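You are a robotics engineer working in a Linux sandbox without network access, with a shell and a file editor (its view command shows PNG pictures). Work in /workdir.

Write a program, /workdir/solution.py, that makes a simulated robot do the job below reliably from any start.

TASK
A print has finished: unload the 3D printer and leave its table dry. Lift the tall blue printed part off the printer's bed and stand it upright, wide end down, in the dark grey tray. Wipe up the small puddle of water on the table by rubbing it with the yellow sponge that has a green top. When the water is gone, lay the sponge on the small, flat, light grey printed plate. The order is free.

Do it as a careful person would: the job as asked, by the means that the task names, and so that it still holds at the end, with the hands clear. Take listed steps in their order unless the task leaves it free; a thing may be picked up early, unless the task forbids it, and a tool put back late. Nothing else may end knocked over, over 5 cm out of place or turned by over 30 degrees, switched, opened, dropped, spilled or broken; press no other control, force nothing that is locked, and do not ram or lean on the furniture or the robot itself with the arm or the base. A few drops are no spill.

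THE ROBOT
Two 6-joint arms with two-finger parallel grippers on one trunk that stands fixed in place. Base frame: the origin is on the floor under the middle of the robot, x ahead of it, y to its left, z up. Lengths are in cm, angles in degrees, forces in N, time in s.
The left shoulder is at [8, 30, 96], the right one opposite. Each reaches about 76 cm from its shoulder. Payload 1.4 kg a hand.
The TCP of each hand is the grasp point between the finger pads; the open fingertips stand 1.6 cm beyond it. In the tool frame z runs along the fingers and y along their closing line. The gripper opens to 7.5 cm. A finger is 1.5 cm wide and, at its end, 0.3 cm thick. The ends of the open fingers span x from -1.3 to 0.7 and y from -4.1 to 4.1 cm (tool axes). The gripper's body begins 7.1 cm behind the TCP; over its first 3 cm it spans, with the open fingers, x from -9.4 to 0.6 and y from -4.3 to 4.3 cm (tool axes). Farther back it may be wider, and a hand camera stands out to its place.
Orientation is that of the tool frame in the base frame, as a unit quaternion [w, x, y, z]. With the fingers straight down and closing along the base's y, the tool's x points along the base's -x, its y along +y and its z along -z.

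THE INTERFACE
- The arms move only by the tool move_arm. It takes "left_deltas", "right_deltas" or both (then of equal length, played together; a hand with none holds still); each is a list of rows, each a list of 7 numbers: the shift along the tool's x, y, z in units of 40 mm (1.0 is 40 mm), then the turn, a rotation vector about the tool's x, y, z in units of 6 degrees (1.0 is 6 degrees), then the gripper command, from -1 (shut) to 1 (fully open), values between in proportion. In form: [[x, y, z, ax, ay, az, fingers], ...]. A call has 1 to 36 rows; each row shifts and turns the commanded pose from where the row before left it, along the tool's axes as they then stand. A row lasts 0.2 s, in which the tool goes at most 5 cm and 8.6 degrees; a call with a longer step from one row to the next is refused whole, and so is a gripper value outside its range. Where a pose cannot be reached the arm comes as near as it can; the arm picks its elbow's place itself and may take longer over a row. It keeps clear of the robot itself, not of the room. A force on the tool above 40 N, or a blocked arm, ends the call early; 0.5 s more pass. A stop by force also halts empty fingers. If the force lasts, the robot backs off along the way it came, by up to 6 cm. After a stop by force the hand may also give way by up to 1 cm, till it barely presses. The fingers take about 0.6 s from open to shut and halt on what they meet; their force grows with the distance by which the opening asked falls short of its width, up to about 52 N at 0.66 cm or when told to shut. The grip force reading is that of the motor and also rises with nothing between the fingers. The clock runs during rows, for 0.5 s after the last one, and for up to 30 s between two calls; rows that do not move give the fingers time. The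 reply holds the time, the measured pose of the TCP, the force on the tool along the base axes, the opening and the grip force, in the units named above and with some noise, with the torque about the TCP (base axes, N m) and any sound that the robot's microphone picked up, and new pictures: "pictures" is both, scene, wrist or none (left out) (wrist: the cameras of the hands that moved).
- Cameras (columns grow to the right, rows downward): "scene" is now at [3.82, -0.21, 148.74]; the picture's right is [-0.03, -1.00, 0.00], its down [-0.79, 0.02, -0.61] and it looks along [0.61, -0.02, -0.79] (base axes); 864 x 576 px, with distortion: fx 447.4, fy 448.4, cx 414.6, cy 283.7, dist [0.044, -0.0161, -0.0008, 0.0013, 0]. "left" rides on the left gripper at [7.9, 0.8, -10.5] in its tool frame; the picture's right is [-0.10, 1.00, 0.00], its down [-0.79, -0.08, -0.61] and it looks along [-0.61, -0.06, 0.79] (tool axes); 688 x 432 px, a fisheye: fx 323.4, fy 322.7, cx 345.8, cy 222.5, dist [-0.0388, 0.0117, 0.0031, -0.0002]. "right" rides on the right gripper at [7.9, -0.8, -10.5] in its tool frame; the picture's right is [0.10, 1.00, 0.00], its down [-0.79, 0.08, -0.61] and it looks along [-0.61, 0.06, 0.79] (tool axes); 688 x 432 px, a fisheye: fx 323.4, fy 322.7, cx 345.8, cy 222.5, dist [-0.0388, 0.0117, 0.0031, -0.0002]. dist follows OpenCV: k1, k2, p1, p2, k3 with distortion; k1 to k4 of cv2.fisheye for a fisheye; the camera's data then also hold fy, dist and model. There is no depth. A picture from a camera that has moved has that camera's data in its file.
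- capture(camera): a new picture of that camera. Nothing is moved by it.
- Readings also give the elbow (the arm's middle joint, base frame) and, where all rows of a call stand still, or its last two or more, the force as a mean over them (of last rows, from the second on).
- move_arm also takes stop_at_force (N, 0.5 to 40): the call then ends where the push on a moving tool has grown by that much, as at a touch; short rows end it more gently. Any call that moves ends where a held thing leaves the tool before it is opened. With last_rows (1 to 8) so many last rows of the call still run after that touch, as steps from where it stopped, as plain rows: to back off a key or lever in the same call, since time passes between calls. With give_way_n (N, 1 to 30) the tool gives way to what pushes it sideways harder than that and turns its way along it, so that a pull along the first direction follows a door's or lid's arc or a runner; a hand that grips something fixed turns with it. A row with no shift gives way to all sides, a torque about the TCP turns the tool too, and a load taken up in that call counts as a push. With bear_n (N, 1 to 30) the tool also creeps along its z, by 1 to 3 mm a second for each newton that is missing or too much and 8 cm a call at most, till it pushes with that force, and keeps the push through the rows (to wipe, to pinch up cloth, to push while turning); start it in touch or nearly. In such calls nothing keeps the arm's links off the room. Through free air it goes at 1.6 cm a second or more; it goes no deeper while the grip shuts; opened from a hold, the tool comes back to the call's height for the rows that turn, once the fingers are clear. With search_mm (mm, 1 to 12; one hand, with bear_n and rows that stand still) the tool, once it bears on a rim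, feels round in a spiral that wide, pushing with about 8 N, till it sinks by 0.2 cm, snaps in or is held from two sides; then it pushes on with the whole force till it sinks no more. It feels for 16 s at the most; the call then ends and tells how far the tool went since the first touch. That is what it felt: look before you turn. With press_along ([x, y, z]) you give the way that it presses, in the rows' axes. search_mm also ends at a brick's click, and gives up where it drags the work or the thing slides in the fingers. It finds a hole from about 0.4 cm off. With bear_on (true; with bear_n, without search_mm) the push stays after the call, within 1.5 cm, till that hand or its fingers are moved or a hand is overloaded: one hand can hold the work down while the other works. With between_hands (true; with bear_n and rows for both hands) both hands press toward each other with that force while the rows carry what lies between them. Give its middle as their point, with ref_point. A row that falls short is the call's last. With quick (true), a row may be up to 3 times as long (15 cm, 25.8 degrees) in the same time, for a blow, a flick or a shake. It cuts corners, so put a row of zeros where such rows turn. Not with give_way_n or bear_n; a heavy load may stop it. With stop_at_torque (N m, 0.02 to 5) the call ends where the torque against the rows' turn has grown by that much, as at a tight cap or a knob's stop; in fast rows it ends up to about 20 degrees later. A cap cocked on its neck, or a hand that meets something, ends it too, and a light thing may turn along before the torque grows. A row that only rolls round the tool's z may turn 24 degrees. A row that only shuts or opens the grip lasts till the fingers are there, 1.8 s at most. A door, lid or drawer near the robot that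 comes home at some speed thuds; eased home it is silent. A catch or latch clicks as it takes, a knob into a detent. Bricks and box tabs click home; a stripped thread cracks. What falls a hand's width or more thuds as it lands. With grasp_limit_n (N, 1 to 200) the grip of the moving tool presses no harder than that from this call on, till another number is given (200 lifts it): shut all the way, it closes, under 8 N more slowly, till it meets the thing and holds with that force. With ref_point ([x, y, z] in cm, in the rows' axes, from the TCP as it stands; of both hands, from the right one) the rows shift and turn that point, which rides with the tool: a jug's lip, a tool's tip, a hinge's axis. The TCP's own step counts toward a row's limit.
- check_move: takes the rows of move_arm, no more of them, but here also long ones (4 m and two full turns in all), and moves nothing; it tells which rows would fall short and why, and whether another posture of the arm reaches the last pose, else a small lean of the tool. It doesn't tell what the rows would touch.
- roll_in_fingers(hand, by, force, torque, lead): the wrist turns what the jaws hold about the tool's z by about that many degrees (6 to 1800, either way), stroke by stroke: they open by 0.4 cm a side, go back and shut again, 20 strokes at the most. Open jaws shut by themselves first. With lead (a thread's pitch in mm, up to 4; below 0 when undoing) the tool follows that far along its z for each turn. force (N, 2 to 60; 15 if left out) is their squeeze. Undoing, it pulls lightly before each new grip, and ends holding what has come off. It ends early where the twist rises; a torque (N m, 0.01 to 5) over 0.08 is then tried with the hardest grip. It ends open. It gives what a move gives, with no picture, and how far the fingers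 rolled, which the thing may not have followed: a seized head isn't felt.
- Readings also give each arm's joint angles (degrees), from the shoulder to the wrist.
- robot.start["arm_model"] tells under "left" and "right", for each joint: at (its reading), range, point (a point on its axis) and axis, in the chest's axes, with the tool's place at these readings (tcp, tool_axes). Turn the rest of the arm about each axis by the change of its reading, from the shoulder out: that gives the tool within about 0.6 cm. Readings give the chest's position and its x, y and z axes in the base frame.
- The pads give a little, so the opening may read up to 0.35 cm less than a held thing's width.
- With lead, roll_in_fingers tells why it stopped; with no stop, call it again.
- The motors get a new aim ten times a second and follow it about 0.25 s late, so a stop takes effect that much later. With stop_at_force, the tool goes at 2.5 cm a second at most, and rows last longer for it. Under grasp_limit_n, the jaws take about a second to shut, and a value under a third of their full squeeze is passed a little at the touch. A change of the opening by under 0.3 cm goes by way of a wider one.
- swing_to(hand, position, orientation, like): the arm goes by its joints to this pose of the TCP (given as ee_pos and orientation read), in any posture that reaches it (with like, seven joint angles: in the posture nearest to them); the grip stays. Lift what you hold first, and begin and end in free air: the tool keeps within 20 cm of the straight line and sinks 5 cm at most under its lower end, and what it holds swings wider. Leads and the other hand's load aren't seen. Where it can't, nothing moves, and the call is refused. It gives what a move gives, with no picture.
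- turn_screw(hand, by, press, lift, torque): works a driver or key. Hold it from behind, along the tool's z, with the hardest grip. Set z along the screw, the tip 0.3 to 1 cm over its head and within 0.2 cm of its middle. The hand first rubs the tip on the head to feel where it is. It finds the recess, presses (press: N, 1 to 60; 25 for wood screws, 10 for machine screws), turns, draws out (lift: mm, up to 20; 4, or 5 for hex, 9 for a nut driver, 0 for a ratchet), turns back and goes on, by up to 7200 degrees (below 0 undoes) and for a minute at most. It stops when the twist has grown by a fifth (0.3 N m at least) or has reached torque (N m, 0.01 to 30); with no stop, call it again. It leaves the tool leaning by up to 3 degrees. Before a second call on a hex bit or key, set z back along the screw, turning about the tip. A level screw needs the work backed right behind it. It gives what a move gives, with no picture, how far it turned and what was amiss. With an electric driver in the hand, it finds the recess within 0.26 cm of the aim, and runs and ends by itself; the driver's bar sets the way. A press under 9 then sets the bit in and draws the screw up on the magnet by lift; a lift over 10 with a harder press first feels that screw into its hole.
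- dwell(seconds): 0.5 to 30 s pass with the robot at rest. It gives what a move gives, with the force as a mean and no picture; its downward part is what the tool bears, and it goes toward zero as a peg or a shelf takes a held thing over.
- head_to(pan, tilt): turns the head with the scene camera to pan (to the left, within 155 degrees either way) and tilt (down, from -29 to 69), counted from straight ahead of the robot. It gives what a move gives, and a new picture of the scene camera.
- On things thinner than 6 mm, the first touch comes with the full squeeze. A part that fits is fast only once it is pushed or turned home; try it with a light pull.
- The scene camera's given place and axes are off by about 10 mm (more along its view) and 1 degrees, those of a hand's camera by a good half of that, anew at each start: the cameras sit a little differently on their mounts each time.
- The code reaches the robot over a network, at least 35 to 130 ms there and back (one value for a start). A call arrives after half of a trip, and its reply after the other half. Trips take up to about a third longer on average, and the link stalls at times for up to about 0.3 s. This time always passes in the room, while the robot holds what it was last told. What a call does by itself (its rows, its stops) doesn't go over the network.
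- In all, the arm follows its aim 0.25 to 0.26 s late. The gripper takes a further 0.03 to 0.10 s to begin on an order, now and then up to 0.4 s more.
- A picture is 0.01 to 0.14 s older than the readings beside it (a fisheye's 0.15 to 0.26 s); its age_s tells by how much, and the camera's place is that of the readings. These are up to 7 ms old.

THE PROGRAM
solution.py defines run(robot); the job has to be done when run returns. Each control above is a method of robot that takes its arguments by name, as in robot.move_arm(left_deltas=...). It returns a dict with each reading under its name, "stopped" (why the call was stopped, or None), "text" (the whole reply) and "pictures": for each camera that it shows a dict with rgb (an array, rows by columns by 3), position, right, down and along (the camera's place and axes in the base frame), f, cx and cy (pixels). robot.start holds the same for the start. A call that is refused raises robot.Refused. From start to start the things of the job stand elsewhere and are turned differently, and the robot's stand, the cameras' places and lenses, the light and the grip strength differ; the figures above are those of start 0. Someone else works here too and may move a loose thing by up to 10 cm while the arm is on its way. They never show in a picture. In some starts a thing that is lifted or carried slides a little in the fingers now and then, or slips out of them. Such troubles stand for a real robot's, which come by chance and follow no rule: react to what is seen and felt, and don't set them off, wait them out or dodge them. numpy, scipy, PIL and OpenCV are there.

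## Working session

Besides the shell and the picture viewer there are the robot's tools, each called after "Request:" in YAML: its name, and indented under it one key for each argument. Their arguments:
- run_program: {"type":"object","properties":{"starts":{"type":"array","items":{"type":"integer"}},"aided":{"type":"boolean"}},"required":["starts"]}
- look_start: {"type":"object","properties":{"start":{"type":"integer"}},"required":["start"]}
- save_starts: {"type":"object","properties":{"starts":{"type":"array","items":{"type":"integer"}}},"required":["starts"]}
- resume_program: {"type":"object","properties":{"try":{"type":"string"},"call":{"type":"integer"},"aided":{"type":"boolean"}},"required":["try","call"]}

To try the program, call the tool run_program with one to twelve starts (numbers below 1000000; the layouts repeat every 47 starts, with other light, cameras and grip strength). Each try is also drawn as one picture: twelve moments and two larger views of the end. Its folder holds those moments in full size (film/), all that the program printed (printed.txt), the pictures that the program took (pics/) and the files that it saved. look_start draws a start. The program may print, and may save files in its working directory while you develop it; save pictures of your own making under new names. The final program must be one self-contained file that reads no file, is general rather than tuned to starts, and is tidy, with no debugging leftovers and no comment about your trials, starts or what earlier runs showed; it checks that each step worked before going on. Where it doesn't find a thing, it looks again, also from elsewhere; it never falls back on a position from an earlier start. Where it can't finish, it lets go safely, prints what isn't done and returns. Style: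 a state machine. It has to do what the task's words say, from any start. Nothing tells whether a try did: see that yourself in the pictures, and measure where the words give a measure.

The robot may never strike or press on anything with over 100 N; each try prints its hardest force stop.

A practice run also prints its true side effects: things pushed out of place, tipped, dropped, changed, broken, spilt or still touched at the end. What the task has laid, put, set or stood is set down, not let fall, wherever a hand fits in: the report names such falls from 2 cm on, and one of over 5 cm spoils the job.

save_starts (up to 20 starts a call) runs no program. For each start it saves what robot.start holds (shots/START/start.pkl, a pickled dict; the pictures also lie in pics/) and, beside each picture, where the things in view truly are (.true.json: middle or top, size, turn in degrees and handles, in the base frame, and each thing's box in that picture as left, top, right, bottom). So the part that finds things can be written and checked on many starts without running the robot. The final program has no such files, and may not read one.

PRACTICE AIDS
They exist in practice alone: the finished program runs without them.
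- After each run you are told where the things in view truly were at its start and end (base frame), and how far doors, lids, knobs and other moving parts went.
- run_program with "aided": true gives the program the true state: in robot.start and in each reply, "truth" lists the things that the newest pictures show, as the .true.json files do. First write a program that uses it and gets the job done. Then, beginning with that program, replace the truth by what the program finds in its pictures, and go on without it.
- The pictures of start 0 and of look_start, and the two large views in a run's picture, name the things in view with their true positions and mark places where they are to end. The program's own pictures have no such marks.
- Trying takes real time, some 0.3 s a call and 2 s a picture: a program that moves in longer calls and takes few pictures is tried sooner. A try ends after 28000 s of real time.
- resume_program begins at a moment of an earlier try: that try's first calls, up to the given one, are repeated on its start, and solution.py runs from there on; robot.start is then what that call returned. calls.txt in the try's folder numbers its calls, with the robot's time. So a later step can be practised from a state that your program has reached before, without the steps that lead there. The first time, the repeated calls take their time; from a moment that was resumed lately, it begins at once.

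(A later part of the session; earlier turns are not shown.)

```bash
cd /workdir/dev; sed -n 1,420p p1_vision.py
```

```text
"""Unload the 3D printer and wipe its table dry.

The left hand stands the blue part in the tray. The right hand wipes up the water with the sponge
and lays the sponge on the grey plate. The head camera finds the things, the hand cameras measure
them from close by, and a state machine chooses each next step from what is seen and felt.
Lengths are in cm and angles in degrees, in the base frame unless said otherwise.
"""
from collections import Counter
from dataclasses import dataclass
from enum import Enum, auto
from itertools import product

import cv2
import numpy as np
from scipy.optimize import least_squares
from scipy.spatial.distance import cdist
from scipy.spatial.transform import Rotation

UP = np.array([0.0, 0.0, 1.0])

# The workplace
TABLE_Z = 90.0
TABLE_TINT = np.array([1.0, 0.94, 0.87])
BED_Z = TABLE_Z + 8.9
WORK_AREA = (24.0, 88.0, -68.0, 58.0)           # x from, x to, y from, y to
FREE_TABLE_END = 79.0                           # x beyond which machines stand
PRINTER_FRONT = 8.0                             # a hand on the table stays this far short of the part on the bed
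CELL = 0.25                                     # grid of the views from above
TRAY_FLOOR = 0.4
STEM_RADIUS = 1.55
PART_MIDDLE = 5.3                               # height of the middle of the part's outline

# The robot; points are in tool axes
UPPER_ARM, FOREARM, WRIST_LINK = 26.4, 25.2, 7.4
LEAST_SPARE = 0.7                               # reach to spare, below which the force reading runs wild
NEARLY_STRAIGHT = 2.0                           # and below which the arm sways
WRIST = np.array([-4.4, 0.0, -16.6])
FINGERTIP = np.array([0.7, 3.9, 1.6])           # of the open hand
HAND_CAMERA = np.array([[7.9, 0.0, -11.0], [8.1, 0.0, -12.5]])
HAND_CAMERA_RADIUS = 1.9                        # of the balls round those points that cover the camera
FULL_OPENING = 7.5
ROW_TIME, ROW_SHIFT, ROW_TURN, ROWS_PER_CALL = 0.2, 4.0, 6.0, 36

# Where to look from: the head's pan and tilt, then x, y and heading of the raised left hand
HEAD_ANGLES = ((0, 47), (-22, 52), (22, 42), (0, 62))
LOOKOUTS = ((32, 0, -45), (26, 20, -20), (40, 30, 0))

# The job; speeds are in cm/s, forces in N and areas in cm2
FAST, STEADY, SLOW, GENTLE = 16.0, 9.0, 4.0, 1.5
HOVER, SINK_STEP = 6.0, 0.6                     # a load is set down from this height, in such steps
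TRAVEL_Z, LOOKOUT_Z = TABLE_Z + 13.0, TABLE_Z + 24.0
PART_GRIP_HEIGHT, PART_FETCH_HEIGHT = 11.2, 7.8
PART_LOOSE_HEIGHT = 12.8                        # gripped higher than this, the part is held by too little of it
PART_GRIP_LEAN = (72, 104)
GRIP_DEPTH = (-0.7, 1.15)                       # how far beyond the TCP the stem's axis may lie
PICK_UP_OPENING = 5.8                           # of the fingers round a fallen part
PART_LIFT, DRAW_OUT = 4.0, 14.0                 # the part's way out of the printer
CREEP = 0.8                                     # how far the soft arm gives way outward as its load touches down
SPONGE_GRIP_HEIGHT = 2.2
SPONGE_HOLD_WIDTH = 2.8                         # a narrower grip has the sponge only by its edge or on its side
PART_GRIP_FORCE, PINCH_FORCE, SPONGE_GRIP_FORCE = 200, 15, 12
PUDDLE_AREA, DROP_AREA = 9.0, 2.0               # least wet areas, before and after wiping
WET_CONTRAST, SPECK_CONTRAST = 0.035, 0.015     # how much darker than the table these are, and smaller specks
WIPE_RADIUS = 8.0                               # how far from the puddle's middle drops are looked for
WIPE_OVERLAP = 2.8                              # how far the sponge's outline has to pass the water's edge
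WIPE_MARGIN = (-1.0, 1.3)                       # least and most that this outline keeps from things
FARTHEST_MOVE = 14.0                            # how far a loose thing may lie from where it was last seen
ATTEMPTS, SETBACKS = 6, 20                      # tries at one step, and failed steps in all


class StepFailed(Exception):
    """A step did not have the result that it should have."""


# ---------------------------------------------------------------- geometry

def unit(v):
    return v / np.linalg.norm(v, axis=-1, keepdims=True)


def turn(rotvec):
    return Rotation.from_rotvec(np.asarray(rotvec, float), degrees=True).as_matrix()


def rotvec(matrix):
    return Rotation.from_matrix(matrix).as_rotvec(degrees=True)


def arccos(cosine):
    return float(np.degrees(np.arccos(np.clip(cosine, -1, 1))))


def bearing(v):
    return float(np.degrees(np.arctan2(v[1], v[0])))


def towards(heading):
    return turn(UP * heading)[:, 0]


def wrap(angle, period=360.0):
    return (angle + period / 2) % period - period / 2


def flat_distance(a, b):
    return float(np.hypot(a[0] - b[0], a[1] - b[1]))


def at_height(point, z):
    return np.array([point[0], point[1], z])


def swing(a, b):
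    """The least rotation that takes the direction a to b."""
    return Rotation.align_vectors([b], [a])[0].as_matrix()


def tool_axes(heading, lean):
    """Fingers down at lean 0 and level at lean 90, closing level, the camera on the lower side."""
    return turn(UP * heading) @ turn([0, -lean, 0]) @ np.diag([-1.0, 1.0, -1.0])


@dataclass(frozen=True, eq=False)
class Pose:
    """A tool's pose, or a thing's with its origin in the middle of its underside."""
    at: np.ndarray
    axes: np.ndarray

    @staticmethod
    def upright(at, yaw=0.0):
        return Pose(np.asarray(at, float), turn(UP * yaw))

    @property
    def yaw(self):
        return bearing(self.axes[:, 0])

    @property
    def tilt(self):
        return arccos(self.axes[2, 2])

    def place(self, points):
        return np.asarray(points) @ self.axes.T + self.at

    def local(self, points):
        return (np.asarray(points) - self.at) @ self.axes

    def shifted(self, by):
        return Pose(self.at + by, self.axes)

    def inverse(self):
        return Pose(-self.at @ self.axes, self.axes.T)

    def __matmul__(self, other):
        return Pose(self.place(other.at), self.axes @ other.axes)

    @staticmethod
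    def step(values):
        """From a shift and a rotation vector."""
        return Pose(np.asarray(values[:3], float), turn(values[3:]))


NO_STEP = Pose.step(np.zeros(6))


# ---------------------------------------------------------------- the things' shapes and colours

def ring(length, width, corner, z):
    """Points round a rectangle with round corners; a circle when the corners take up all of it."""
    angle = np.radians(np.arange(5, 360, 10))
    c, s = np.cos(angle), np.sin(angle)
    return np.column_stack([np.sign(c) * (length / 2 - corner) + corner * c,
                            np.sign(s) * (width / 2 - corner) + corner * s, np.full(len(c), z)])


def slab(length, width, height, corner):
    return np.vstack([ring(length, width, corner, z) for z in (0, height)])


def lathe(*profile):
    return np.vstack([ring(2 * r, 2 * r, r, z) for r, z in profile])


def ramp(value, low, high):
    return np.clip((value - low) / (high - low), 0, 1).astype(np.float32)


def part_colour(view):
    r, g, b = cv2.split(view.balanced)
    blue = ramp((np.minimum(b, 1.35 * g) - r - 2) / (b + r + 8), 0.07, 0.21) * ramp((b + 4) / (g + 4), 0.85, 1.0)
    return cv2.morphologyEx(blue, cv2.MORPH_CLOSE, np.ones((7, 3) if view.fisheye else (1, 1)))


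def green_colour(view):
    r, g, b = cv2.split(view.tone)
    return ramp(g - np.maximum(r, b), 0.03, 0.11 if view.fisheye else 0.2)


def sponge_colour(view):
    r, g, b = cv2.split(view.tone)
    return np.maximum(ramp(np.minimum(r, g) - b, 0.15, 0.55) * ramp(g - r, -0.4, -0.25), green_colour(view))


def tray_colour(view):
    return ramp(view.blueness, 0.0, 0.1) * ramp(-view.lightness, 0.3, 0.6) * ramp(view.lightness, -2.4, -1.9)


def plate_colour(view):
    return ramp(view.blueness, 0.02, 0.08 if view.fisheye else 0.09) * ramp(view.lightness, -0.55, -0.2)


@dataclass(frozen=True, eq=False)
class Shape:
    name: str
    size: tuple     # length, width, height
    pieces: tuple   # the corners of the convex pieces that have its colour
    colour: object  # view -> how well each pixel matches, 0 to 1

    @property
    def middle(self):
        return self.size[2] / 2 * UP

    def edges(self, spacing=0.7):
        """Points along the upper edges of the box round it."""
        length, width, height = self.size
        corners = np.array([[-1, -1], [1, -1], [1, 1], [-1, 1], [-1, -1]]) * [length / 2, width / 2]
        sides = [np.linspace(a, b, int(np.linalg.norm(b - a) / spacing) + 2) for a, b in zip(corners, corners[1:])]
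        return np.insert(np.vstack(sides), 2, height, axis=1)


PART = Shape("blue part", (6.3, 6.3, 13.8),
             (lathe((3.15, 0), (3.15, 1.2), (STEM_RADIUS, 5.5)), lathe((STEM_RADIUS, 5.0), (STEM_RADIUS, 13.8))),
             part_colour)
FOOT = Shape("foot of the blue part", (6.3, 6.3, 1.2), PART.pieces[:1], part_colour)
SPONGE = Shape("sponge", (9.0, 6.0, 3.2), (slab(9.0, 6.0, 3.2, 0.8),), sponge_colour)
TRAY = Shape("tray", (20.0, 13.0, 2.8), (slab(20.0, 13.0, 2.8, 1.2),), tray_colour)
PLATE = Shape("plate", (11.0, 7.5, 1.4), (ring(11.0, 7.5, 0.2, 1.4),), plate_colour)
ON_EDGE = Pose.step([0.0, SPONGE.size[2] / 2, SPONGE.size[1] / 2, 90.0, 0.0, 0.0])
ON_ITS_SIDE = Pose.step([-PART_MIDDLE, 0.0, 3.28, 0.0, 97.2, 0.0])     # the fallen part, on its foot's rim and its top
TURNED_OVER = Pose.step([0.0, 0.0, SPONGE.size[2], 180.0, 0.0, 0.0])
BED_EDGE = slab(2.0, 12.0, 4.0, 0.1) + [-5.0, 0.0, -2.7]    # with its clip, as it lies from the part on the bed


# ---------------------------------------------------------------- pictures

class View:
    """A picture with its camera model, and its colours as logarithms of their ratio to the table's."""

    def __init__(self, picture, correction=NO_STEP):
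        self.rgb = cv2.GaussianBlur(np.asarray(picture["rgb"], np.float32), (0, 0), 0.7)
        axes = Rotation.from_matrix(np.column_stack([picture[k] for k in ("right", "down", "along")]))
        self.given = Pose(np.asarray(picture["position"], float), axes.as_matrix())
        self.pose = self.given @ correction
        self.focal = np.array([picture["f"], picture.get("fy", picture["f"])])
        self.centre = np.array([picture["cx"], picture["cy"]])
        self.dist = np.asarray(picture.get("dist", np.zeros(5)), float)
        self.fisheye = picture.get("model") == "fisheye"
        rows, columns = np.indices(self.rgb.shape[:2])
        radius = np.hypot(columns - self.centre[0], rows - self.centre[1]) / self.focal[0]
        self.clear = ((radius < 1.0) | (not self.fisheye)).astype(np.uint8)
        self.balance()

    def balance(self, covered=None):
        """Takes the table's colour from what is in sight of it, leaving out a place that a thing covers."""
        points = grid((36, 66, -45, 45), TABLE_Z, 1.0)
        bare = self.sample(self.clear, points) > 0
        if covered is not None:
            bare &= np.linalg.norm(points - covered, axis=-1) > 10
        table = self.sample(self.rgb, points)[bare]
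        sees_table = len(table) > 100
        self.white = light_colour(table if sees_table else self.rgb[self.clear > 0])
        self.balanced = self.rgb * np.float32(TABLE_TINT * self.white[0] / self.white if sees_table else 1)
        self.tone = np.log((self.rgb + 4) / (self.white + 4)).astype(np.float32)
        self.lightness = self.tone.mean(axis=2)
        self.blueness = self.tone[..., 2] - self.tone[..., 0]

    def bend(self, angle):
        return np.polyval(np.r_[self.dist[3::-1], 1.0], angle ** 2)

    def project(self, points):
        local = self.pose.local(points)
        xy, z = local[..., :2], local[..., 2:]
        if self.fisheye:
            r = np.linalg.norm(xy, axis=-1, keepdims=True) + 1e-9
            angle = np.minimum(np.arctan2(r, z), 1.5)
            return xy / r * angle * self.bend(angle) * self.focal + self.centre
        k1, k2, p1, p2, k3 = self.dist
        xy = xy / np.maximum(z, 1e-3)
        r2 = np.minimum((xy ** 2).sum(axis=-1, keepdims=True), 2.5)
        skew = 2 * xy.prod(axis=-1, keepdims=True) * [p1, p2] + (r2 + 2 * xy ** 2) * [p2, p1]
        return (xy * np.polyval([k3, k2, k1, 1], r2) + skew) * self.focal + self.centre

    def ray(self, pixel):
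        xy = (np.asarray(pixel, float) - self.centre) / self.focal
        if self.fisheye:
            angle = r = np.linalg.norm(xy) + 1e-9
            for _ in range(8):
                angle = r / self.bend(angle)
            return self.pose.axes @ np.r_[xy / r * np.sin(angle), np.cos(angle)]
        xy = cv2.undistortPoints(xy.reshape(1, 1, 2), np.eye(3), self.dist).ravel()
        return self.pose.axes @ unit(np.r_[xy, 1.0])

    def on_level(self, pixel, z):
        ray = self.ray(pixel)
        return self.pose.at + ray * (z - self.pose.at[2]) / min(ray[2], -1e-3)

    def sample(self, image, points):
        return pick(image, self.project(points))

    def outline(self, pieces, pose, spacing=0.4):
        """For each piece: points along its outline as seen from here, and the way on from each."""
        outlines = []
        for piece in pieces:
            rays = pose.place(piece) - self.pose.at
            facing = rays @ swing(UP, unit(unit(rays).mean(axis=0)))
            hull = cv2.convexHull((1000 * facing[:, :2] / facing[:, 2:]).astype(np.float32), returnPoints=False)
            corners = piece[np.r_[hull.ravel(), hull[0]]]
            way = np.r_[0, np.cumsum(np.linalg.norm(np.diff(corners, axis=0), axis=1))]
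            steps = np.arange(0, way[-1] - 0.05, spacing)
            outlines.append([np.column_stack([np.interp(steps + ahead, way, c) for c in corners.T])
                             for ahead in (0, 0.05)])
        return outlines

    def silhouette(self, pieces, pose):
        mask = np.zeros_like(self.clear)
        for points, _ in self.outline(pieces, pose, 0.2):
            cv2.fillPoly(mask, [np.round(self.project(pose.place(points))).astype(np.int32)], 1)
        return mask

    def hide(self, mask, margin):
        self.clear[grow(mask, margin) > 0] = 0

    def hide_balls(self, balls):
        for middle, radius in balls:
            depth = self.pose.local(middle)[2]
            pixel = self.project(middle)
            if depth > 2 * radius and np.abs(pixel).max() < 3000:
                size = self.focal[0] * radius * np.linalg.norm(middle - self.pose.at) / depth ** 2
                cv2.circle(self.clear, tuple(int(v) for v in pixel), int(size), 0, -1)


def light_colour(colours):
    light = colours.sum(axis=1)
    return np.median(colours[light >= 0.7 * np.percentile(light, 80)], axis=0) + 1e-3


def pick(image, pixels):
    pixels = np.clip(pixels, -1e4, 1e4).astype(np.float32)
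    return cv2.remap(image, pixels[..., 0], pixels[..., 1], cv2.INTER_LINEAR)


def grow(mask, pixels):
    return cv2.dilate(mask.astype(np.uint8), cv2.getStructuringElement(cv2.MORPH_ELLIPSE, (2 * pixels + 1,) * 2))


def opened(mask, size):
    return cv2.morphologyEx(mask.astype(np.uint8), cv2.MORPH_OPEN, np.ones((size, size)))


def closed(mask, size):
    return cv2.morphologyEx(mask.astype(np.uint8), cv2.MORPH_CLOSE, np.ones((size, size)))


def within(area, point):
    return area[0] < point[0] < area[1] and area[2] < point[1] < area[3]


def grid(area, z, cell=CELL):
    x, y = np.meshgrid(np.arange(area[0], area[1], cell), np.arange(area[2], area[3], cell), indexing="ij")
    return np.stack([x, y, np.full_like(x, z)], axis=-1)


def patches(mask, least):
    """The connected patches of a mask that have at least so many cells, the largest first."""
    _, labels, stats, _ = cv2.connectedComponentsWithStats(mask.astype(np.uint8))
    areas = stats[1:, cv2.CC_STAT_AREA]
    return [labels == k + 1 for k in np.argsort(-areas)[:12] if areas[k] >= least]


# ---------------------------------------------------------------- finding things

def edge_offsets(view, colour, pixels, outward, search):
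    """How far outward of each pixel the colour ends, and whether it clearly does so there."""
    steps = np.arange(-search - 5, search + 6)
    lines = pixels[:, None] + outward[:, None] * steps[:, None]
    drop = cv2.filter2D(pick(colour, lines), -1, np.array([[1, 2, 2, 0, -2, -2, -1]], np.float32) / 5)
    drop *= cv2.erode(pick(view.clear, lines), np.ones((1, 7), np.uint8))
    each = np.arange(len(pixels))
    rough = 5 + np.argmax((drop * np.exp(-0.5 * (steps / (1.5 * search)) ** 2))[:, 5:-5], axis=1)
    slope = np.linalg.norm(np.gradient(pick(view.rgb, lines), axis=1), axis=2)
    near = np.abs(np.arange(len(steps)) - rough[:, None]) <= 3
    sharp = np.argmax(slope * near, axis=1)
    before, peak, after = (slope[each, sharp + k] for k in (-1, 0, 1))
    between = np.clip(0.5 * (after - before) / np.maximum(2 * peak - before - after, 1e-6), -0.5, 0.5)
    return steps[sharp] + between, drop[each, rough] > 0.3


def fit_outline(view, shape, colour, guess, slack, reach, frame=None):
    """Moves a shape from a guessed pose till its outline lies on the edges of its colour.

    slack: how far the guess may be off along and about the axes of the frame, which are the base's
    through the shape's middle unless given; reach: how far in pixels.
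    """
    slack = np.maximum(slack, 1e-3)
    frame = frame or Pose.upright(guess.place(shape.middle))
    held = frame.inverse() @ guess

    def posed(x):
        return frame @ Pose.step(x * slack) @ held

    def misfit(x):
        gaps = ((view.project(posed(x).place(points)) - targets) * outward).sum(axis=1)
        soft = max(1.0, search / 4)
        return np.r_[0.8 * np.sign(gaps) * soft * np.sqrt(np.log1p((gaps / soft) ** 2)), x]

    x = np.zeros(6)
    for search in (reach, reach, reach * 2 // 3, reach // 3 + 1, 3, 3):
        pose = posed(x)
        points, onward = (np.vstack(v) for v in zip(*view.outline(shape.pieces, pose)))
        pixels = view.project(pose.place(points))
        outward = unit(view.project(pose.place(onward)) - pixels + 1e-9)[:, ::-1] * [1, -1]
```

```bash
cd /workdir/dev; sed -n 420,663p p1_vision.py; cat p2_robot.py
```

```text
        outward = unit(view.project(pose.place(onward)) - pixels + 1e-9)[:, ::-1] * [1, -1]
        offsets, use = edge_offsets(view, colour, pixels, outward, search)
        use &= pick(view.silhouette(shape.pieces, pose), (pixels + 3 * outward)[None])[0] == 0
        if use.sum() < 12:
            return None
        points, outward, targets = points[use], outward[use], (pixels + outward * offsets[:, None])[use]
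        x = least_squares(misfit, x, method="lm", max_nfev=80).x
    return posed(x)


def agreement(view, shape, colour, pose):
    """How much more of the colour lies in the shape than round it, and the share of it in sight."""
    inside = view.silhouette(shape.pieces, pose)
    margin = max(3, int(0.15 * np.sqrt(inside.sum())))
    around = (grow(inside, margin) > inside) & (view.clear > 0)
    seen = (inside > 0) & (view.clear > 0)
    if min(seen.sum(), around.sum()) < 20:
        return 0.0, 0.0
    return float(colour[seen].mean() - colour[around].mean()), float(seen.sum() / inside.sum())


def best_fit(view, shape, colour, guesses, slack, reach, frame=None, least=0.55):
    """The pose that agrees best with the picture, from any of the guesses; None if none agrees."""
    best, best_score = None, least
    for guess in guesses:
        pose = fit_outline(view, shape, colour, guess, np.asarray(slack, float), reach, frame)
        if pose is not None:
            score, share = agreement(view, shape, colour, pose)
            if score > best_score and share > 0.3:
                best, best_score = pose, score
    return best


def snapped(view, shape, colour, pose, radius):
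    """The pose shifted on its level, by about that radius at most, to where it covers most of the colour."""
    middle = pose.place(shape.middle)
    inside = view.silhouette(shape.pieces, pose)
    left, top, width, height = cv2.boundingRect(inside)
    if not width:
        return pose
    cover = cv2.filter2D((2 * colour - 1) * view.clear, -1, inside[top:top + height, left:left + width],
                         anchor=(0, 0), borderType=cv2.BORDER_CONSTANT)
    shifts = np.stack(np.indices(cover.shape)[::-1], axis=-1) - [left, top]
    near = np.linalg.norm(shifts, axis=-1) < radius * view.focal[0] / np.linalg.norm(middle - view.pose.at)
    return pose.shifted(view.on_level(view.project(middle) + shifts[near][cover[near].argmax()], middle[2]) - middle)


def find_flat(view, shape, expected=None, stance=NO_STEP):
    """The pose of the tray, the plate or the sponge in a picture of the table."""
    length, width, height = shape.size
    colour = shape.colour(view)
    points = grid(WORK_AREA, TABLE_Z + (height if shape is PLATE else stance.place(shape.middle)[2]))
    mask = view.sample(colour * view.clear, points) > 0.5
    mask = opened(closed(mask, 3) | (closed(mask, 41) > view.sample(view.clear, points)), 7)
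    green = view.sample(green_colour(view), points)
    guesses, joined = [expected] if expected else [], []
    for patch in patches(mask, 0.4 * length * width / CELL ** 2):
        share = patch.sum() * CELL ** 2 / (length * width)
        if share > 2.6 or (shape is SPONGE and green[patch].mean() < 0.03):
            continue
        middle, _, yaw = cv2.minAreaRect(points[patch][:, :2].astype(np.float32))
        poses = [Pose.upright([*middle, TABLE_Z], yaw + extra) @ stance for extra in range(0, 180, 15)]
        guesses += poses[::6 if stance is NO_STEP else 3]
        if share > 1.2:     # it may touch something of its own colour
            joined += poses

    def fit(poses):
        least = 0.55 if shape is not PLATE else 0.78 if view.fisheye else 0.63
        return best_fit(view, shape, colour, poses, (3, 3, 0, 0, 0, 20), 7, least=least)

    return fit(guesses) or fit([snapped(view, shape, colour, pose, length / 2) for pose in joined])


def find_sponge(view):
    """The pose of the sponge in a picture of the table, lying flat or standing on a long edge."""
    colour, green = SPONGE.colour(view), green_colour(view)

    def green_top(pose):
        return view.sample(green, pose.place(SPONGE.edges() * [0.8, 0.7, 1])[None]).mean()

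    flat = find_flat(view, SPONGE)
    if flat and green_top(flat) > 0.8:
        return flat
    poses = filter(None, (flat, find_flat(view, SPONGE, stance=ON_EDGE)))
    pose = max(poses, key=lambda p: agreement(view, SPONGE, colour, p)[0], default=None)
    return max((pose, pose @ TURNED_OVER), key=green_top) if pose and pose.tilt > 45 else pose


def levelled(seen, hand):
    """A measured pose turned upright about the hand, whose readings are off by some degrees."""
    righting = rotvec(swing(seen.axes[:, 2], UP))
    righting *= min(1.0, 7.0 / (np.linalg.norm(righting) + 1e-6))
    return Pose.upright(hand.at + turn(righting) @ (seen.at - hand.at), seen.yaw)


def measure_flat(view, shape, expected, hand):
    """The pose of the plate or the sponge in a hand camera's picture."""
    colour = shape.colour(view)
    guesses = [expected] + [snapped(view, shape, colour, expected, radius) for radius in (3, 10)]
    seen = best_fit(view, shape, colour, guesses, (3, 3, 1.2, 4, 4, 12), 24, least=0.78)
    return levelled(seen, hand) if seen and seen.tilt < 20 else None


def find_foot(view, expected):
    """The pose of the part's foot in the head camera's picture, while the hand hides the stem."""
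    colour = FOOT.colour(view)
    guess = snapped(view, FOOT, colour, expected, 5)
    view.hide_balls([(guess.place([0, 0, 7]), 4.0)])
    return best_fit(view, FOOT, colour, [guess], (3, 3, 0, 0, 0, 0), 6, least=0.63)


def on_bed(part):
    return part.at[2] > BED_Z - 4.5


def find_part(view):
    """The pose of the blue part in a picture of the table; beyond the free table it stands on the bed.

    It counts as fallen only if that agrees clearly better with the picture.
    """
    colour = PART.colour(view)
    guesses, fallen = [], []
    for patch in patches(closed((colour > 0.5) * view.clear, 3), 200):
        middle = np.argwhere(patch)[:, ::-1].mean(axis=0)
        base = BED_Z if view.on_level(middle, TABLE_Z + PART_MIDDLE)[0] > FREE_TABLE_END else TABLE_Z
        guesses.append(Pose.upright(at_height(view.on_level(middle, base + PART_MIDDLE), base)))
        spot = at_height(view.on_level(middle, TABLE_Z + ON_ITS_SIDE.place(PART_MIDDLE * UP)[2]), TABLE_Z)
        if within(WORK_AREA, spot) and spot[0] < FREE_TABLE_END:
            fallen += [Pose.upright(spot, yaw) @ ON_ITS_SIDE for yaw in range(0, 360, 24)]
    guesses = [guess for guess in guesses if within(WORK_AREA, guess.at)]
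    standing = best_fit(view, PART, colour, guesses, (3, 3, 0, 0, 0, 0), 6)
    least = max(agreement(view, PART, colour, standing)[0] + 0.06, 0.8) if standing else 0.76
    return best_fit(view, PART, colour, fallen, (3, 3, 0.3, 4, 4, 20), 7, least=least) or standing


def measure_fallen(view, expected):
    """The pose of the fallen part in a hand camera's picture."""
    colour = PART.colour(view)
    guesses = [expected] + [snapped(view, PART, colour, expected, radius) for radius in (3, 10)]
    return best_fit(view, PART, colour, guesses, (3, 3, 1.5, 5, 5, 10), 24, least=0.75)


def measure_part(view, expected):
    """The pose of the standing part in a hand camera's picture, which shows it upside down."""
    if on_bed(expected):
        view.hide(view.silhouette([BED_EDGE], expected), 3)
    colour = PART.colour(view)
    top = expected.place([0, 0, PART.size[2]])
    distance = np.linalg.norm(top - view.pose.at)
    guesses = [expected]
    for patch in patches(opened(colour > 0.5, 7), 1500)[:2]:
        rows, columns = np.nonzero(patch)
        end = [columns[rows > rows.max() - 15].mean(), rows.max() - 0.5 * view.focal[0] * STEM_RADIUS / distance]
        guesses.append(expected.shifted(view.pose.at + distance * view.ray(end) - top))
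    return best_fit(view, PART, colour, guesses, (3, 3, 3, 5, 5, 0), 24)


def measure_held(view, shape, hand, held):
    """The pose of the thing in the hand, in its camera's picture. The part may have swung between the pads."""
    colour = shape.colour(view)
    if shape is SPONGE:
        return best_fit(view, shape, colour, [hand @ held], (1.0, 0.3, 1.0, 0, 0, 0), 24, hand)
    for swings, least in (((0,), 0.82), (range(-20, 71, 10), 0.72)):
        guesses = [hand @ Pose.step([0, 0, 0, 0, -angle, 0]) @ held for angle in swings]
        pose = best_fit(view, shape, colour, guesses, (1.5, 0.2, 0.4, 2, 4, 2), 24, hand, least)
        if pose:
            return pose
    return None


def camera_correction(view, tool, lightness):
    """How far a hand camera sits from its given place, as the open fingertips show."""
    dark = opened(lightness < -0.6, 2)
    tips = tool.place([FINGERTIP, FINGERTIP * [1, -1, 1]])
    found = []
    for column, row in view.project(tips).astype(int):
        top, left = row - 60, column - 50
        fingers = [p for p in patches(dark[top:row + 70, left:column + 50], 200) if p[-1].any()]
        if not fingers or fingers[0][0].any():
            return None
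        rows, columns = np.nonzero(fingers[0])
        found.append([left + columns[rows <= rows.min() + 2].mean() - 0.5, top + rows.min() - 1.0])
    fit = least_squares(lambda shift: (view.project(tips - view.pose.axes @ shift) - found).ravel(), np.zeros(3))
    return Pose(fit.x, np.eye(3)) if np.abs(fit.fun).max() < 3 and np.linalg.norm(fit.x) < 2.5 else None


def excess(values, trusted, size):
    """How far values lie above the median of their neighbours, of which those not trusted count as zero."""
    coded = np.where(trusted, np.clip(128 + 250 * values, 0, 255), 128).astype(np.uint8)
    return values - (cv2.medianBlur(coded, size) - 127.5) / 250


class TableMap:
    """The table from above, as one picture shows it: how much room there is, and where it looks wet.

    Water is darker and bluer than the table and, unlike a shadow, has a sharp rim. Glare spoils the hue
    and the picture's brightest channel, so darkness is read from its dimmest one.
    """

    def __init__(self, view, things):
        self.points = grid(WORK_AREA, TABLE_Z)
        images = view.tone[..., view.white.argmin()], view.lightness, view.blueness, view.rgb.max(axis=2)
        light, grey, blue, peak = (cv2.GaussianBlur(view.sample(image, self.points), (0, 0), 1.2) for image in images)
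        glare = peak > 250
        plain = (view.sample(view.clear, self.points) > 0) & (np.abs(light) < 0.45)
        lit = plain & ~glare & (light > -0.2)
        blue = np.where(glare, 0, blue - (np.median(blue[lit]) if lit.any() else 0))
        table = plain & (np.abs(blue) < 0.12)
        self.dark, self.speckle = -excess(light, table, 49), -excess(grey, True, 15)
        dim, blue = self.dark > WET_CONTRAST, excess(blue, table, 49)
        taken = opened(~plain | (self.dark > 0.24) | (blue < -0.045), 2) | opened((blue > 0.1) & ~dim, 9)
        for shape, pose in things.items():
            taken |= view.sample(view.silhouette(shape.pieces, pose), self.points)
        free = (patches(grow(taken, 5) == 0, 1) or [np.zeros_like(plain)])[0] & (self.points[..., 0] < FREE_TABLE_END)
        inside, outside = (cv2.distanceTransform(np.uint8(grow(free, 5) == k), cv2.DIST_L2, 5) for k in (1, 0))
        self.room = (inside - outside) * CELL
        self.wet = opened(closed(dim & ((blue > 0.015) | glare) & free, 5), 3)

    def room_at(self, points):
        """How far each point lies from the nearest thing or edge; below zero inside a thing."""
        cells = (np.asarray(points)[:, :2] - self.points[0, 0, :2]) / CELL
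        return pick(self.room, cells[None, :, ::-1])[0]

    def stands_out(self, patch):
        """How much darker a patch is than most of the table close round it."""
        around = (grow(patch, 4) > grow(patch, 2)) & (self.room > 0)
        return np.median(self.dark[patch]) - np.percentile(self.dark[around], 75) if around.any() else 0.0

    def puddle(self):
        """The points of the puddle, if there is one."""
        best = max(patches(self.wet, PUDDLE_AREA / CELL ** 2), key=self.stands_out, default=None)
        return self.points[best] if best is not None and self.stands_out(best) > WET_CONTRAST else None

    def drops(self, middle, contrast):
        """The points of what is left of a puddle, down to specks of that contrast, if anything is.

        A speck that clings to a thing is its shadow.
        """
        distance = np.linalg.norm(self.points - middle, axis=-1)
        near = distance < WIPE_RADIUS + 2
        drops = [p for p in patches(self.wet * near, DROP_AREA / CELL ** 2) if self.stands_out(p) > WET_CONTRAST]
        specks = [p for p in patches(opened(self.speckle > contrast, 2) * near, 3)
                  if distance[p].max() < WIPE_RADIUS and self.room[p].min() > 0.3 and self.room[p].mean() > 1.1]
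        return self.points[np.any(drops or specks, axis=0)] if drops or specks else None


# ---------------------------------------------------------------- the robot

class Arm:
    """Moves are made from the measured pose, because the soft joints rest a little off their aim."""

    def __init__(self, robot, side):
        self.robot, self.side = robot, side
        self.outward = 1 if side == "left" else -1
        self.root = np.array([6.0, 30.0 * self.outward, 96.0])
        self.length = UPPER_ARM + FOREARM
        self.opening = FULL_OPENING
        self.camera_correction = NO_STEP
        self.height_error = 0.0     # how much too high the readings are, as found at the last grip
        self.lean_error = 0.0       # and how much too level
        self.read(robot.start)

    def read(self, reply):
        w, x, y, z = reply[f"{self.side}_orientation"]
        self.pose = Pose(np.array(reply[f"{self.side}_ee_pos"], float), Rotation.from_quat([x, y, z, w]).as_matrix())
        self.width = reply[f"{self.side}_width"]
        self.elbow = np.array(reply[f"{self.side}_elbow"], float)

    @property
    def heading(self):
        return bearing(self.pose.axes[:, 1]) - 90

    @property
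    def holding(self):
        return self.opening == 0 and self.width > 1.2

    def heading_to(self, point):
        return bearing(point - self.root)

    def links(self, pose):
        """The way out along the arm's plane, the shoulder, the forearm's end and the wrist."""
        wrist = pose.place(WRIST)
        out = towards(self.heading_to(wrist))
        link = unit(out * (pose.axes[:, 2] @ out) + UP * pose.axes[2, 2])
        return out, self.root + 2 * out, wrist - WRIST_LINK * link, wrist

    def spare_reach(self, pose):
        _, shoulder, end, _ = self.links(pose)
        return self.length - np.linalg.norm(end - shoulder)

    def within_reach(self, pose):
        _, shoulder, end, _ = self.links(pose)
        return pose.shifted(min(self.spare_reach(pose) - LEAST_SPARE, 0.0) * unit(end - shoulder))

    def raised(self, rise):
        """The tool's pose after a turn at the shoulder alone, which asks for no more reach."""
        out, shoulder, _, _ = self.links(self.pose)
        pitch = turn(np.cross(out, UP) * np.degrees(rise / flat_distance(self.pose.at, shoulder)))
        return Pose(shoulder + pitch @ (self.pose.at - shoulder), pitch @ self.pose.axes)

    def leeway(self, pose):
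        """How far a pose lies inside the arm's limits, with five degrees of a joint counted as 1 cm."""
        out, shoulder, end, wrist = self.links(pose)
        span = np.linalg.norm(end - shoulder)
        rise, link_rise = (bearing([v @ out, v[2]]) for v in (end - shoulder, wrist - end))
        droop = arccos((FOREARM ** 2 + span ** 2 - UPPER_ARM ** 2) / (2 * FOREARM * span))
        bend = wrap(rise - droop - link_rise)
        roll = arccos(pose.axes[:, 0] @ np.cross(np.cross(UP, out), unit(wrist - end)))
        return min(self.length - span, span - 14, (bend + 74) / 5, (101 - bend) / 5, (110 - roll) / 5)

    def hand_balls(self, pose):
        """Balls that cover the hand from the wrist to the roots of the fingers."""
        _, _, end, wrist = self.links(pose)
        palm = pose.place([[-4.4, y, -10.0] for y in (-4.5, 0.0, 4.5)])
        middles = [*palm, (palm[1] + wrist) / 2, wrist, (wrist + end) / 2, end]
        return [(middle, 5.0) for middle in middles] + [(middle, 3.0) for middle in pose.place(HAND_CAMERA)]

    def balls(self):
        _, shoulder, end, _ = self.links(self.pose)
        middles = [*np.linspace(end, self.elbow, 9), *np.linspace(self.elbow, shoulder, 9)]
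        return self.hand_balls(self.pose) + [(middle, 5.0) for middle in middles]

    def freedom(self, pose, part):
        """The leeway at a pose, or the hand's distance from the tall part where that is less."""
        if not part:
            return self.leeway(pose)
        stem = part.place(np.linspace(0, PART.size[2], 8)[:, None] * UP)
        gaps = [np.linalg.norm(stem - middle, axis=1).min() - radius for middle, radius in self.hand_balls(pose)]
        return min(self.leeway(pose), min(gaps) - STEM_RADIUS)

    def stand_off(self, pose, way):
        """The pose shifted by the whole way, or by as much of it as is in reach."""
        poses = [pose.shifted(share * way) for share in (1.0, 0.85, 0.7, 0.55)]
        return next((p for p in poses if self.leeway(p) > LEAST_SPARE), poses[-1])

    def fingers(self):
        """The two fingers as convex pieces in tool axes."""
        return [np.array([[x, side * (self.width / 2 + y), z]
                          for back, thickness, z in ((-1.3, 0.35, 1.6), (-9.4, 2.7, -7.0))
                          for x in (back, 0.7) for y in (0, thickness)]) for side in (-1, 1)]

    def play(self, steps, **options):
        grip = 2 * self.opening / FULL_OPENING - 1
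        rows = [[*map(float, step[:3] / ROW_SHIFT), *map(float, step[3:] / ROW_TURN), grip] for step in steps]
        for first in range(0, len(rows), ROWS_PER_CALL):
            reply = self.robot.move_arm(**{f"{self.side}_deltas": rows[first:first + ROWS_PER_CALL]}, **options)
            self.read(reply)
            if reply["stopped"]:
                if "force" in reply["stopped"] and self.spare_reach(self.pose) < NEARLY_STRAIGHT:
                    self.length -= 0.3      # from now on the arm stays more bent
                raise StepFailed(f"the {self.side} arm stopped: {reply['stopped']}")
        return reply

    def wait(self, seconds, **options):
        return self.play(np.zeros((round(seconds / ROW_TIME), 6)), **options)

    def move(self, *poses, speed=FAST):
        """Goes through the poses, as far as they are in reach. A nearly straight arm is given time to come to rest."""
        poses, steps = [self.within_reach(pose) for pose in poses], []
        for here, there in zip((self.pose, *poses), poses):
            shift, spin = there.at - here.at, rotvec(here.axes.T @ there.axes)
            count = int(max(np.linalg.norm(shift), np.linalg.norm(spin) / 2.2) / (speed * ROW_TIME)) + 1
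            steps += [np.r_[shift @ here.axes @ turn(spin * k / count), spin] / count for k in range(count)]
        self.play(steps)
        if self.spare_reach(self.pose) < NEARLY_STRAIGHT:
            self.wait(1.2)

    def shift(self, *ways, speed=STEADY):
        self.move(*(self.pose.shifted(by) for by in np.cumsum(ways, axis=0)), speed=speed)

    def error(self, pose):
        """How far the tool is from a pose, with six degrees counted as 1 cm."""
        return max(np.linalg.norm(pose.at - self.pose.at), np.linalg.norm(rotvec(pose.axes.T @ self.pose.axes)) / 6)

    def reach(self, pose, speed=STEADY, tolerance=0.35):
        """Moves to a pose and takes out what the joints' sag leaves."""
        self.move(pose, speed=speed)
        pose = self.within_reach(pose)
        for _ in range(3):
            if self.error(pose) < tolerance:
                break
            self.move(pose, speed=min(speed, SLOW))
        if self.error(pose) > tolerance + 1.5:
            raise StepFailed(f"the {self.side} hand did not get to its place")

    def rise_to(self, z):
        if self.pose.at[2] < z - 1:
            self.shift(UP * (z - self.pose.at[2]))

    def go_aside(self, x, y, heading, lean):
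        """To a place at travelling height on the arm's own side."""
        place = Pose(np.array([x, y * self.outward, TRAVEL_Z]), tool_axes(heading * self.outward, lean))
        if np.linalg.norm(place.at - self.pose.at) > 4:
            self.rise_to(TRAVEL_Z - 1)
            self.move(place)

    def withdraw(self):
        """Takes the open fingers off a thing: straight up if they point down, else back, lifting a low camera."""
        ahead = towards(self.heading)
        if self.pose.axes[2, 2] < -0.6:
            self.shift(5 * UP)
        else:
            rise = 3 * UP if self.pose.at[2] < BED_Z + 7 else 0 * UP
            self.shift(rise - 3 * ahead, rise - 8 * ahead)
            self.go_aside(34, 33, 0, 40)

    def touch_down(self, goal):
        """Sinks in short steps till the hand stays behind them; returns how far above the goal that is.

        A longer first step takes up the joints' friction, which would feel like a touch.
        """
        self.reach(goal.shifted(HOVER * UP), SLOW, 0.6)
        self.shift(-HOVER / 2 * UP, speed=SLOW)
        heights = [self.pose.at[2]]
        while self.holding and len(heights) < 20 and heights[-1] > goal.at[2] - 3.0:
            self.shift(-SINK_STEP * UP, speed=SLOW)
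            heights.append(self.pose.at[2])
            lags = [steps * SINK_STEP - (heights[-1 - steps] - heights[-1]) for steps in range(min(len(heights), 5))]
            if max(lags) > (0.75 if heights[-1] < goal.at[2] + 1.2 else 1.3):
                return heights[-1] - goal.at[2]
        raise StepFailed(f"the {self.side} hand did not feel its load touch down")

    def shut(self, force):
        self.opening = 0
        self.wait(1.6, grasp_limit_n=force)

    def open(self, opening=FULL_OPENING):
        self.opening = min(opening, FULL_OPENING)
        self.wait(0.8)

    def let_go(self):
        """Opens by stages, so that the thing settles between the fingers."""
        self.open(self.width + 1.0)
        self.open()

    def look(self):
        view = View(self.wait(ROW_TIME, pictures="wrist")["pictures"][self.side], self.camera_correction)
        view.hide(view.silhouette([np.vstack(self.fingers())] if self.holding else self.fingers(), self.pose), 5)
        return view

    def look_from(self, x, y, heading):
        """A picture of the table from the raised hand, which then goes back."""
        start = self.pose
        self.move(Pose(np.array([x, y, LOOKOUT_Z]), tool_axes(heading, 35)))
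        view = self.look()
        self.move(start)
        return view

    def calibrate(self):
        """Finds the hand camera's true place from the fingertips, seen against the light table."""
        lightness = -np.inf
        for count, (x, y) in enumerate(((30, 30), (29, 40), (33, 22), (36, 36), (30, 48))):
            self.go_aside(x, y, 0, 12)
            view = self.look()
            lightness = np.maximum(lightness, view.lightness)
            correction = camera_correction(view, self.pose, lightness) if count else None
            if correction:
                self.camera_correction = correction
                return


class Head:
    """The head camera. Its given pose is corrected by things that a hand has measured as well."""

    def __init__(self, robot, arms):
        self.robot, self.arms = robot, arms
        self.sightings = {}
        self.correction = NO_STEP

    def look(self, angles=HEAD_ANGLES[0]):
        reply = self.robot.head_to(pan=angles[0], tilt=angles[1])
        return View(reply["pictures"]["scene"], self.correction)

    def hide_arms(self, view):
        for arm in self.arms:
            view.hide_balls(arm.balls())
            view.hide(view.silhouette(arm.fingers(), arm.pose), 6)

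    def learn(self, shape, view, seen, measured):
        """Turns and shifts the camera so that what it has seen lies where the hand has measured it."""
        seen, measured = seen.place(shape.middle), measured.place(shape.middle)
        self.sightings[shape] = unit(view.pose.local(seen)), view.given.local(measured)

        def misfit(x):
            gaps = [np.cross(ray, Pose.step(x).local(point)) / 0.4 for ray, point in self.sightings.values()]
            return np.r_[np.ravel(gaps), x / [0.8, 0.8, 1.2, 0.8, 0.8, 0.8]]

        self.correction = Pose.step(least_squares(misfit, np.zeros(6)).x)
        view.pose = view.given @ self.correction
```

```bash
cd /workdir/runs; ls | tail -20; grep -v '^  #' 057_start3/trace.txt | tail -70; cat ../dev/w1.py
```

```text
053_start788669
053_start82729
053_start842693
053_start876062
053_start954021
054_start261767
055_start261767
056_start261767
057_start0
057_start1
057_start15
057_start18
057_start24
057_start29
057_start3
057_start30
057_start34
057_start39
057_start4
057_start9
    held at [ 5.66 -0.   -5.1 ] lean 140.9
== PUT_DOWN
    touch_down to [43.   28.   92.83]
    touch 0.29 above expected, height_error 0.10
    release [43.6, 28.8, 92.4] 97 hand [43.36 27.88 93.12] hd -83
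    held at [ 5.66 -0.   -5.1 ] lean 140.9
== SURVEY
    fit blue part head: NONE of 3 truth [43.8, 28.9, 92.4] -174.0 97
    fit blue part head: mid [43.6  30.36 92.52] yaw 109 tilt [107.8  34.6] agr 0.92/1.00 truth [43.8, 28.9, 92.4] -174.0 97
    fit sponge head: mid [ 57.07 -43.21  91.6 ] yaw -178 tilt [-0. -0.] agr 0.91/1.00 truth [56.8, -45.2, 91.6]  
    fit tray head: mid [65.48  3.12 91.4 ] yaw 103 tilt [-0.  0.] agr 0.89/1.00 truth [65.2, 1.6, 91.4] 103.0 0
    fit plate head: mid [50.94 -3.68 90.7 ] yaw 94 tilt [0. 0.] agr 0.92/1.00 truth [51.0, -5.2, 90.7] -86.0 0
    water (array([ 57.02, -18.48,  90.  ]), 24.625) ['the blue part does not stand in the tray', 'the table is still wet', 'the sponge does not lie on the plate'] headcorr [0. 0. 0.] [0. 0. 0.]
[[43.8, 28.9, 92.4] tilt 97]
== PICK_UP_PART
PICK_UP_PART failed: the fallen part lies where the hand cannot get at it
== RECOVER
== SURVEY
    fit blue part head: NONE of 3 truth [43.8, 28.9, 92.4] -174.0 97
    fit blue part head: mid [43.55 30.35 92.59] yaw 108 tilt [107.8  34.5] agr 0.92/1.00 truth [43.8, 28.9, 92.4] -174.0 97
    fit sponge head: mid [ 57.07 -43.22  91.6 ] yaw -178 tilt [-0. -0.] agr 0.92/1.00 truth [56.8, -45.2, 91.6]  
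    fit tray head: mid [65.48  3.11 91.4 ] yaw 103 tilt [-0.  0.] agr 0.89/1.00 truth [65.2, 1.6, 91.4] 103.0 0
    fit plate head: mid [50.93 -3.69 90.7 ] yaw 94 tilt [0. 0.] agr 0.92/1.00 truth [51.0, -5.2, 90.7] -86.0 0
    water (array([ 56.98, -18.46,  90.  ]), 24.5625) ['the blue part does not stand in the tray', 'the table is still wet', 'the sponge does not lie on the plate'] headcorr [0. 0. 0.] [0. 0. 0.]
[[43.8, 28.9, 92.4] tilt 97]
== PICK_UP_PART
PICK_UP_PART failed: the fallen part lies where the hand cannot get at it
== RECOVER
== SURVEY
    fit blue part head: NONE of 3 truth [43.8, 28.9, 92.4] -174.0 97
    fit blue part head: mid [44.06 30.45 91.84] yaw 78 tilt [96.8 10.1] agr 0.91/1.00 truth [43.8, 28.9, 92.4] -174.0 97
    fit sponge head: mid [ 57.07 -43.22  91.6 ] yaw -178 tilt [-0. -0.] agr 0.92/1.00 truth [56.8, -45.2, 91.6]  
    fit tray head: mid [65.47  3.12 91.4 ] yaw 103 tilt [-0.  0.] agr 0.89/1.00 truth [65.2, 1.6, 91.4] 103.0 0
    fit plate head: mid [50.95 -3.87 90.7 ] yaw 94 tilt [0. 0.] agr 0.93/1.00 truth [51.0, -5.2, 90.7] -86.0 0
    water (array([ 57.04, -18.46,  90.  ]), 24.25) ['the blue part does not stand in the tray', 'the table is still wet', 'the sponge does not lie on the plate'] headcorr [0. 0. 0.] [0. 0. 0.]
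[[43.8, 28.9, 92.4] tilt 97]
== PICK_UP_PART
PICK_UP_PART failed: the fallen part lies where the hand cannot get at it
== RECOVER
== SURVEY
    fit blue part head: NONE of 3 truth [43.8, 28.9, 92.4] -174.0 97
    fit blue part head: mid [44.04 30.44 91.86] yaw 79 tilt [96.4  9.4] agr 0.91/1.00 truth [43.8, 28.9, 92.4] -174.0 97
    fit sponge head: mid [ 57.06 -43.21  91.6 ] yaw -178 tilt [-0. -0.] agr 0.92/1.00 truth [56.8, -45.2, 91.6]  
    fit tray head: mid [65.48  3.1  91.4 ] yaw 103 tilt [-0.  0.] agr 0.88/1.00 truth [65.2, 1.6, 91.4] 103.0 0
    fit plate head: mid [50.93 -3.68 90.7 ] yaw 94 tilt [0. 0.] agr 0.92/1.00 truth [51.0, -5.2, 90.7] -86.0 0
    water (array([ 57.02, -18.54,  90.  ]), 23.9375) ['the blue part does not stand in the tray', 'the table is still wet', 'the sponge does not lie on the plate'] headcorr [0. 0. 0.] [0. 0. 0.]
[[43.8, 28.9, 92.4] tilt 97]
== PICK_UP_PART
PICK_UP_PART failed: the fallen part lies where the hand cannot get at it
== RECOVER
== SURVEY
    fit blue part head: NONE of 3 truth [43.8, 28.9, 92.4] -174.0 97
    fit blue part head: mid [43.55 30.35 92.59] yaw 109 tilt [107.8  34.4] agr 0.92/1.00 truth [43.8, 28.9, 92.4] -174.0 97
    fit sponge head: mid [ 57.07 -43.21  91.6 ] yaw -178 tilt [-0. -0.] agr 0.92/1.00 truth [56.8, -45.2, 91.6]  
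    fit tray head: mid [65.48  3.11 91.4 ] yaw 103 tilt [-0.  0.] agr 0.89/1.00 truth [65.2, 1.6, 91.4] 103.0 0
    fit plate head: mid [50.95 -3.85 90.7 ] yaw 94 tilt [0. 0.] agr 0.93/1.00 truth [51.0, -5.2, 90.7] -86.0 0
    water (array([ 56.97, -18.49,  90.  ]), 23.9375) ['the blue part does not stand in the tray', 'the table is still wet', 'the sponge does not lie on the plate'] headcorr [0. 0. 0.] [0. 0. 0.]
[[43.8, 28.9, 92.4] tilt 97]
== PICK_UP_PART
PICK_UP_PART failed: the fallen part lies where the hand cannot get at it
== RECOVER
== SURVEY
    fit blue part head: NONE of 3 truth [43.8, 28.9, 92.4] -174.0 97
    fit blue part head: mid [44.07 30.46 91.84] yaw 77 tilt [96.9 10.3] agr 0.91/1.00 truth [43.8, 28.9, 92.4] -174.0 97
    fit sponge head: mid [ 57.06 -43.21  91.6 ] yaw -178 tilt [-0. -0.] agr 0.92/1.00 truth [56.8, -45.2, 91.6]  
    fit tray head: mid [65.48  3.11 91.4 ] yaw 103 tilt [-0.  0.] agr 0.89/1.00 truth [65.2, 1.6, 91.4] 103.0 0
    fit plate head: mid [50.95 -3.87 90.7 ] yaw 94 tilt [0. 0.] agr 0.93/1.00 truth [51.0, -5.2, 90.7] -86.0 0
    water (array([ 57.06, -18.48,  90.  ]), 24.3125) ['the blue part does not stand in the tray', 'the table is still wet', 'the sponge does not lie on the plate'] headcorr [0. 0. 0.] [0. 0. 0.]
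[[43.8, 28.9, 92.4] tilt 97]
Not done: the blue part does not stand in the tray; the table is still wet; the sponge does not lie on the plate.
"""cache of head pictures: shots and runs (first survey + all later), with things found"""
import sys,glob,json,os,cv2,pickle,numpy as np
from multiprocessing import Pool
from sol import *
from PIL import Image
cv2.setNumThreads(1)
def pic(f):
    j=json.load(open(f[:-4]+'.json'));j['rgb']=np.array(Image.open(f).convert('RGB'));return j
class J:
    class right: holding=False
class FakeRobot:
    def __init__(s,start): s.start=start
def shot(d):
    st=pickle.load(open(d+'/start.pkl','rb'))
    v=View(st['pictures']['scene']);r=FakeRobot(st);arms=Arm(r,'left'),Arm(r,'right');Head(r,arms).hide_arms(v)
    th=Job.find_things(J,v,None)
    return dict(key=os.path.basename(d),file=d+'/pics/000_scene.png',clear=np.packbits(v.clear),things={s.name:(p.at,p.axes) for s,p in th.items()},kind='shot')
def runpic(f):
    v=View(pic(f));th=Job.find_things(J,v,None)
    return dict(key=f.split('/')[3]+':'+os.path.basename(f)[:3],file=f,clear=np.packbits(v.clear),things={s.name:(p.at,p.axes) for s,p in th.items()},kind='run')
SH={s.name:s for s in (PART,SPONGE,TRAY,PLATE)}
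def load(e):
    v=View(pic(e['file']));v.clear=np.unpackbits(e['clear']).reshape(v.clear.shape).copy()
    return v,{SH[k]:Pose(*p) for k,p in e['things'].items()}
if __name__=='__main__':
    ds=sorted(glob.glob('/workdir/shots/*'))
    fs=[]
    for d in sorted(glob.glob('/workdir/runs/*')):
        if int(os.path.basename(d)[:3])<12: continue
        p=[f for f in sorted(glob.glob(d+'/pics/*scene.png')) if not os.path.basename(f).startswith('000')]
        if len(p)>1: fs+=[p[0],p[-1]]
    with Pool() as P: out=P.map(shot,ds)+P.map(runpic,fs)
    pickle.dump(out,open('w1.pkl','wb'));print(len(out))
```

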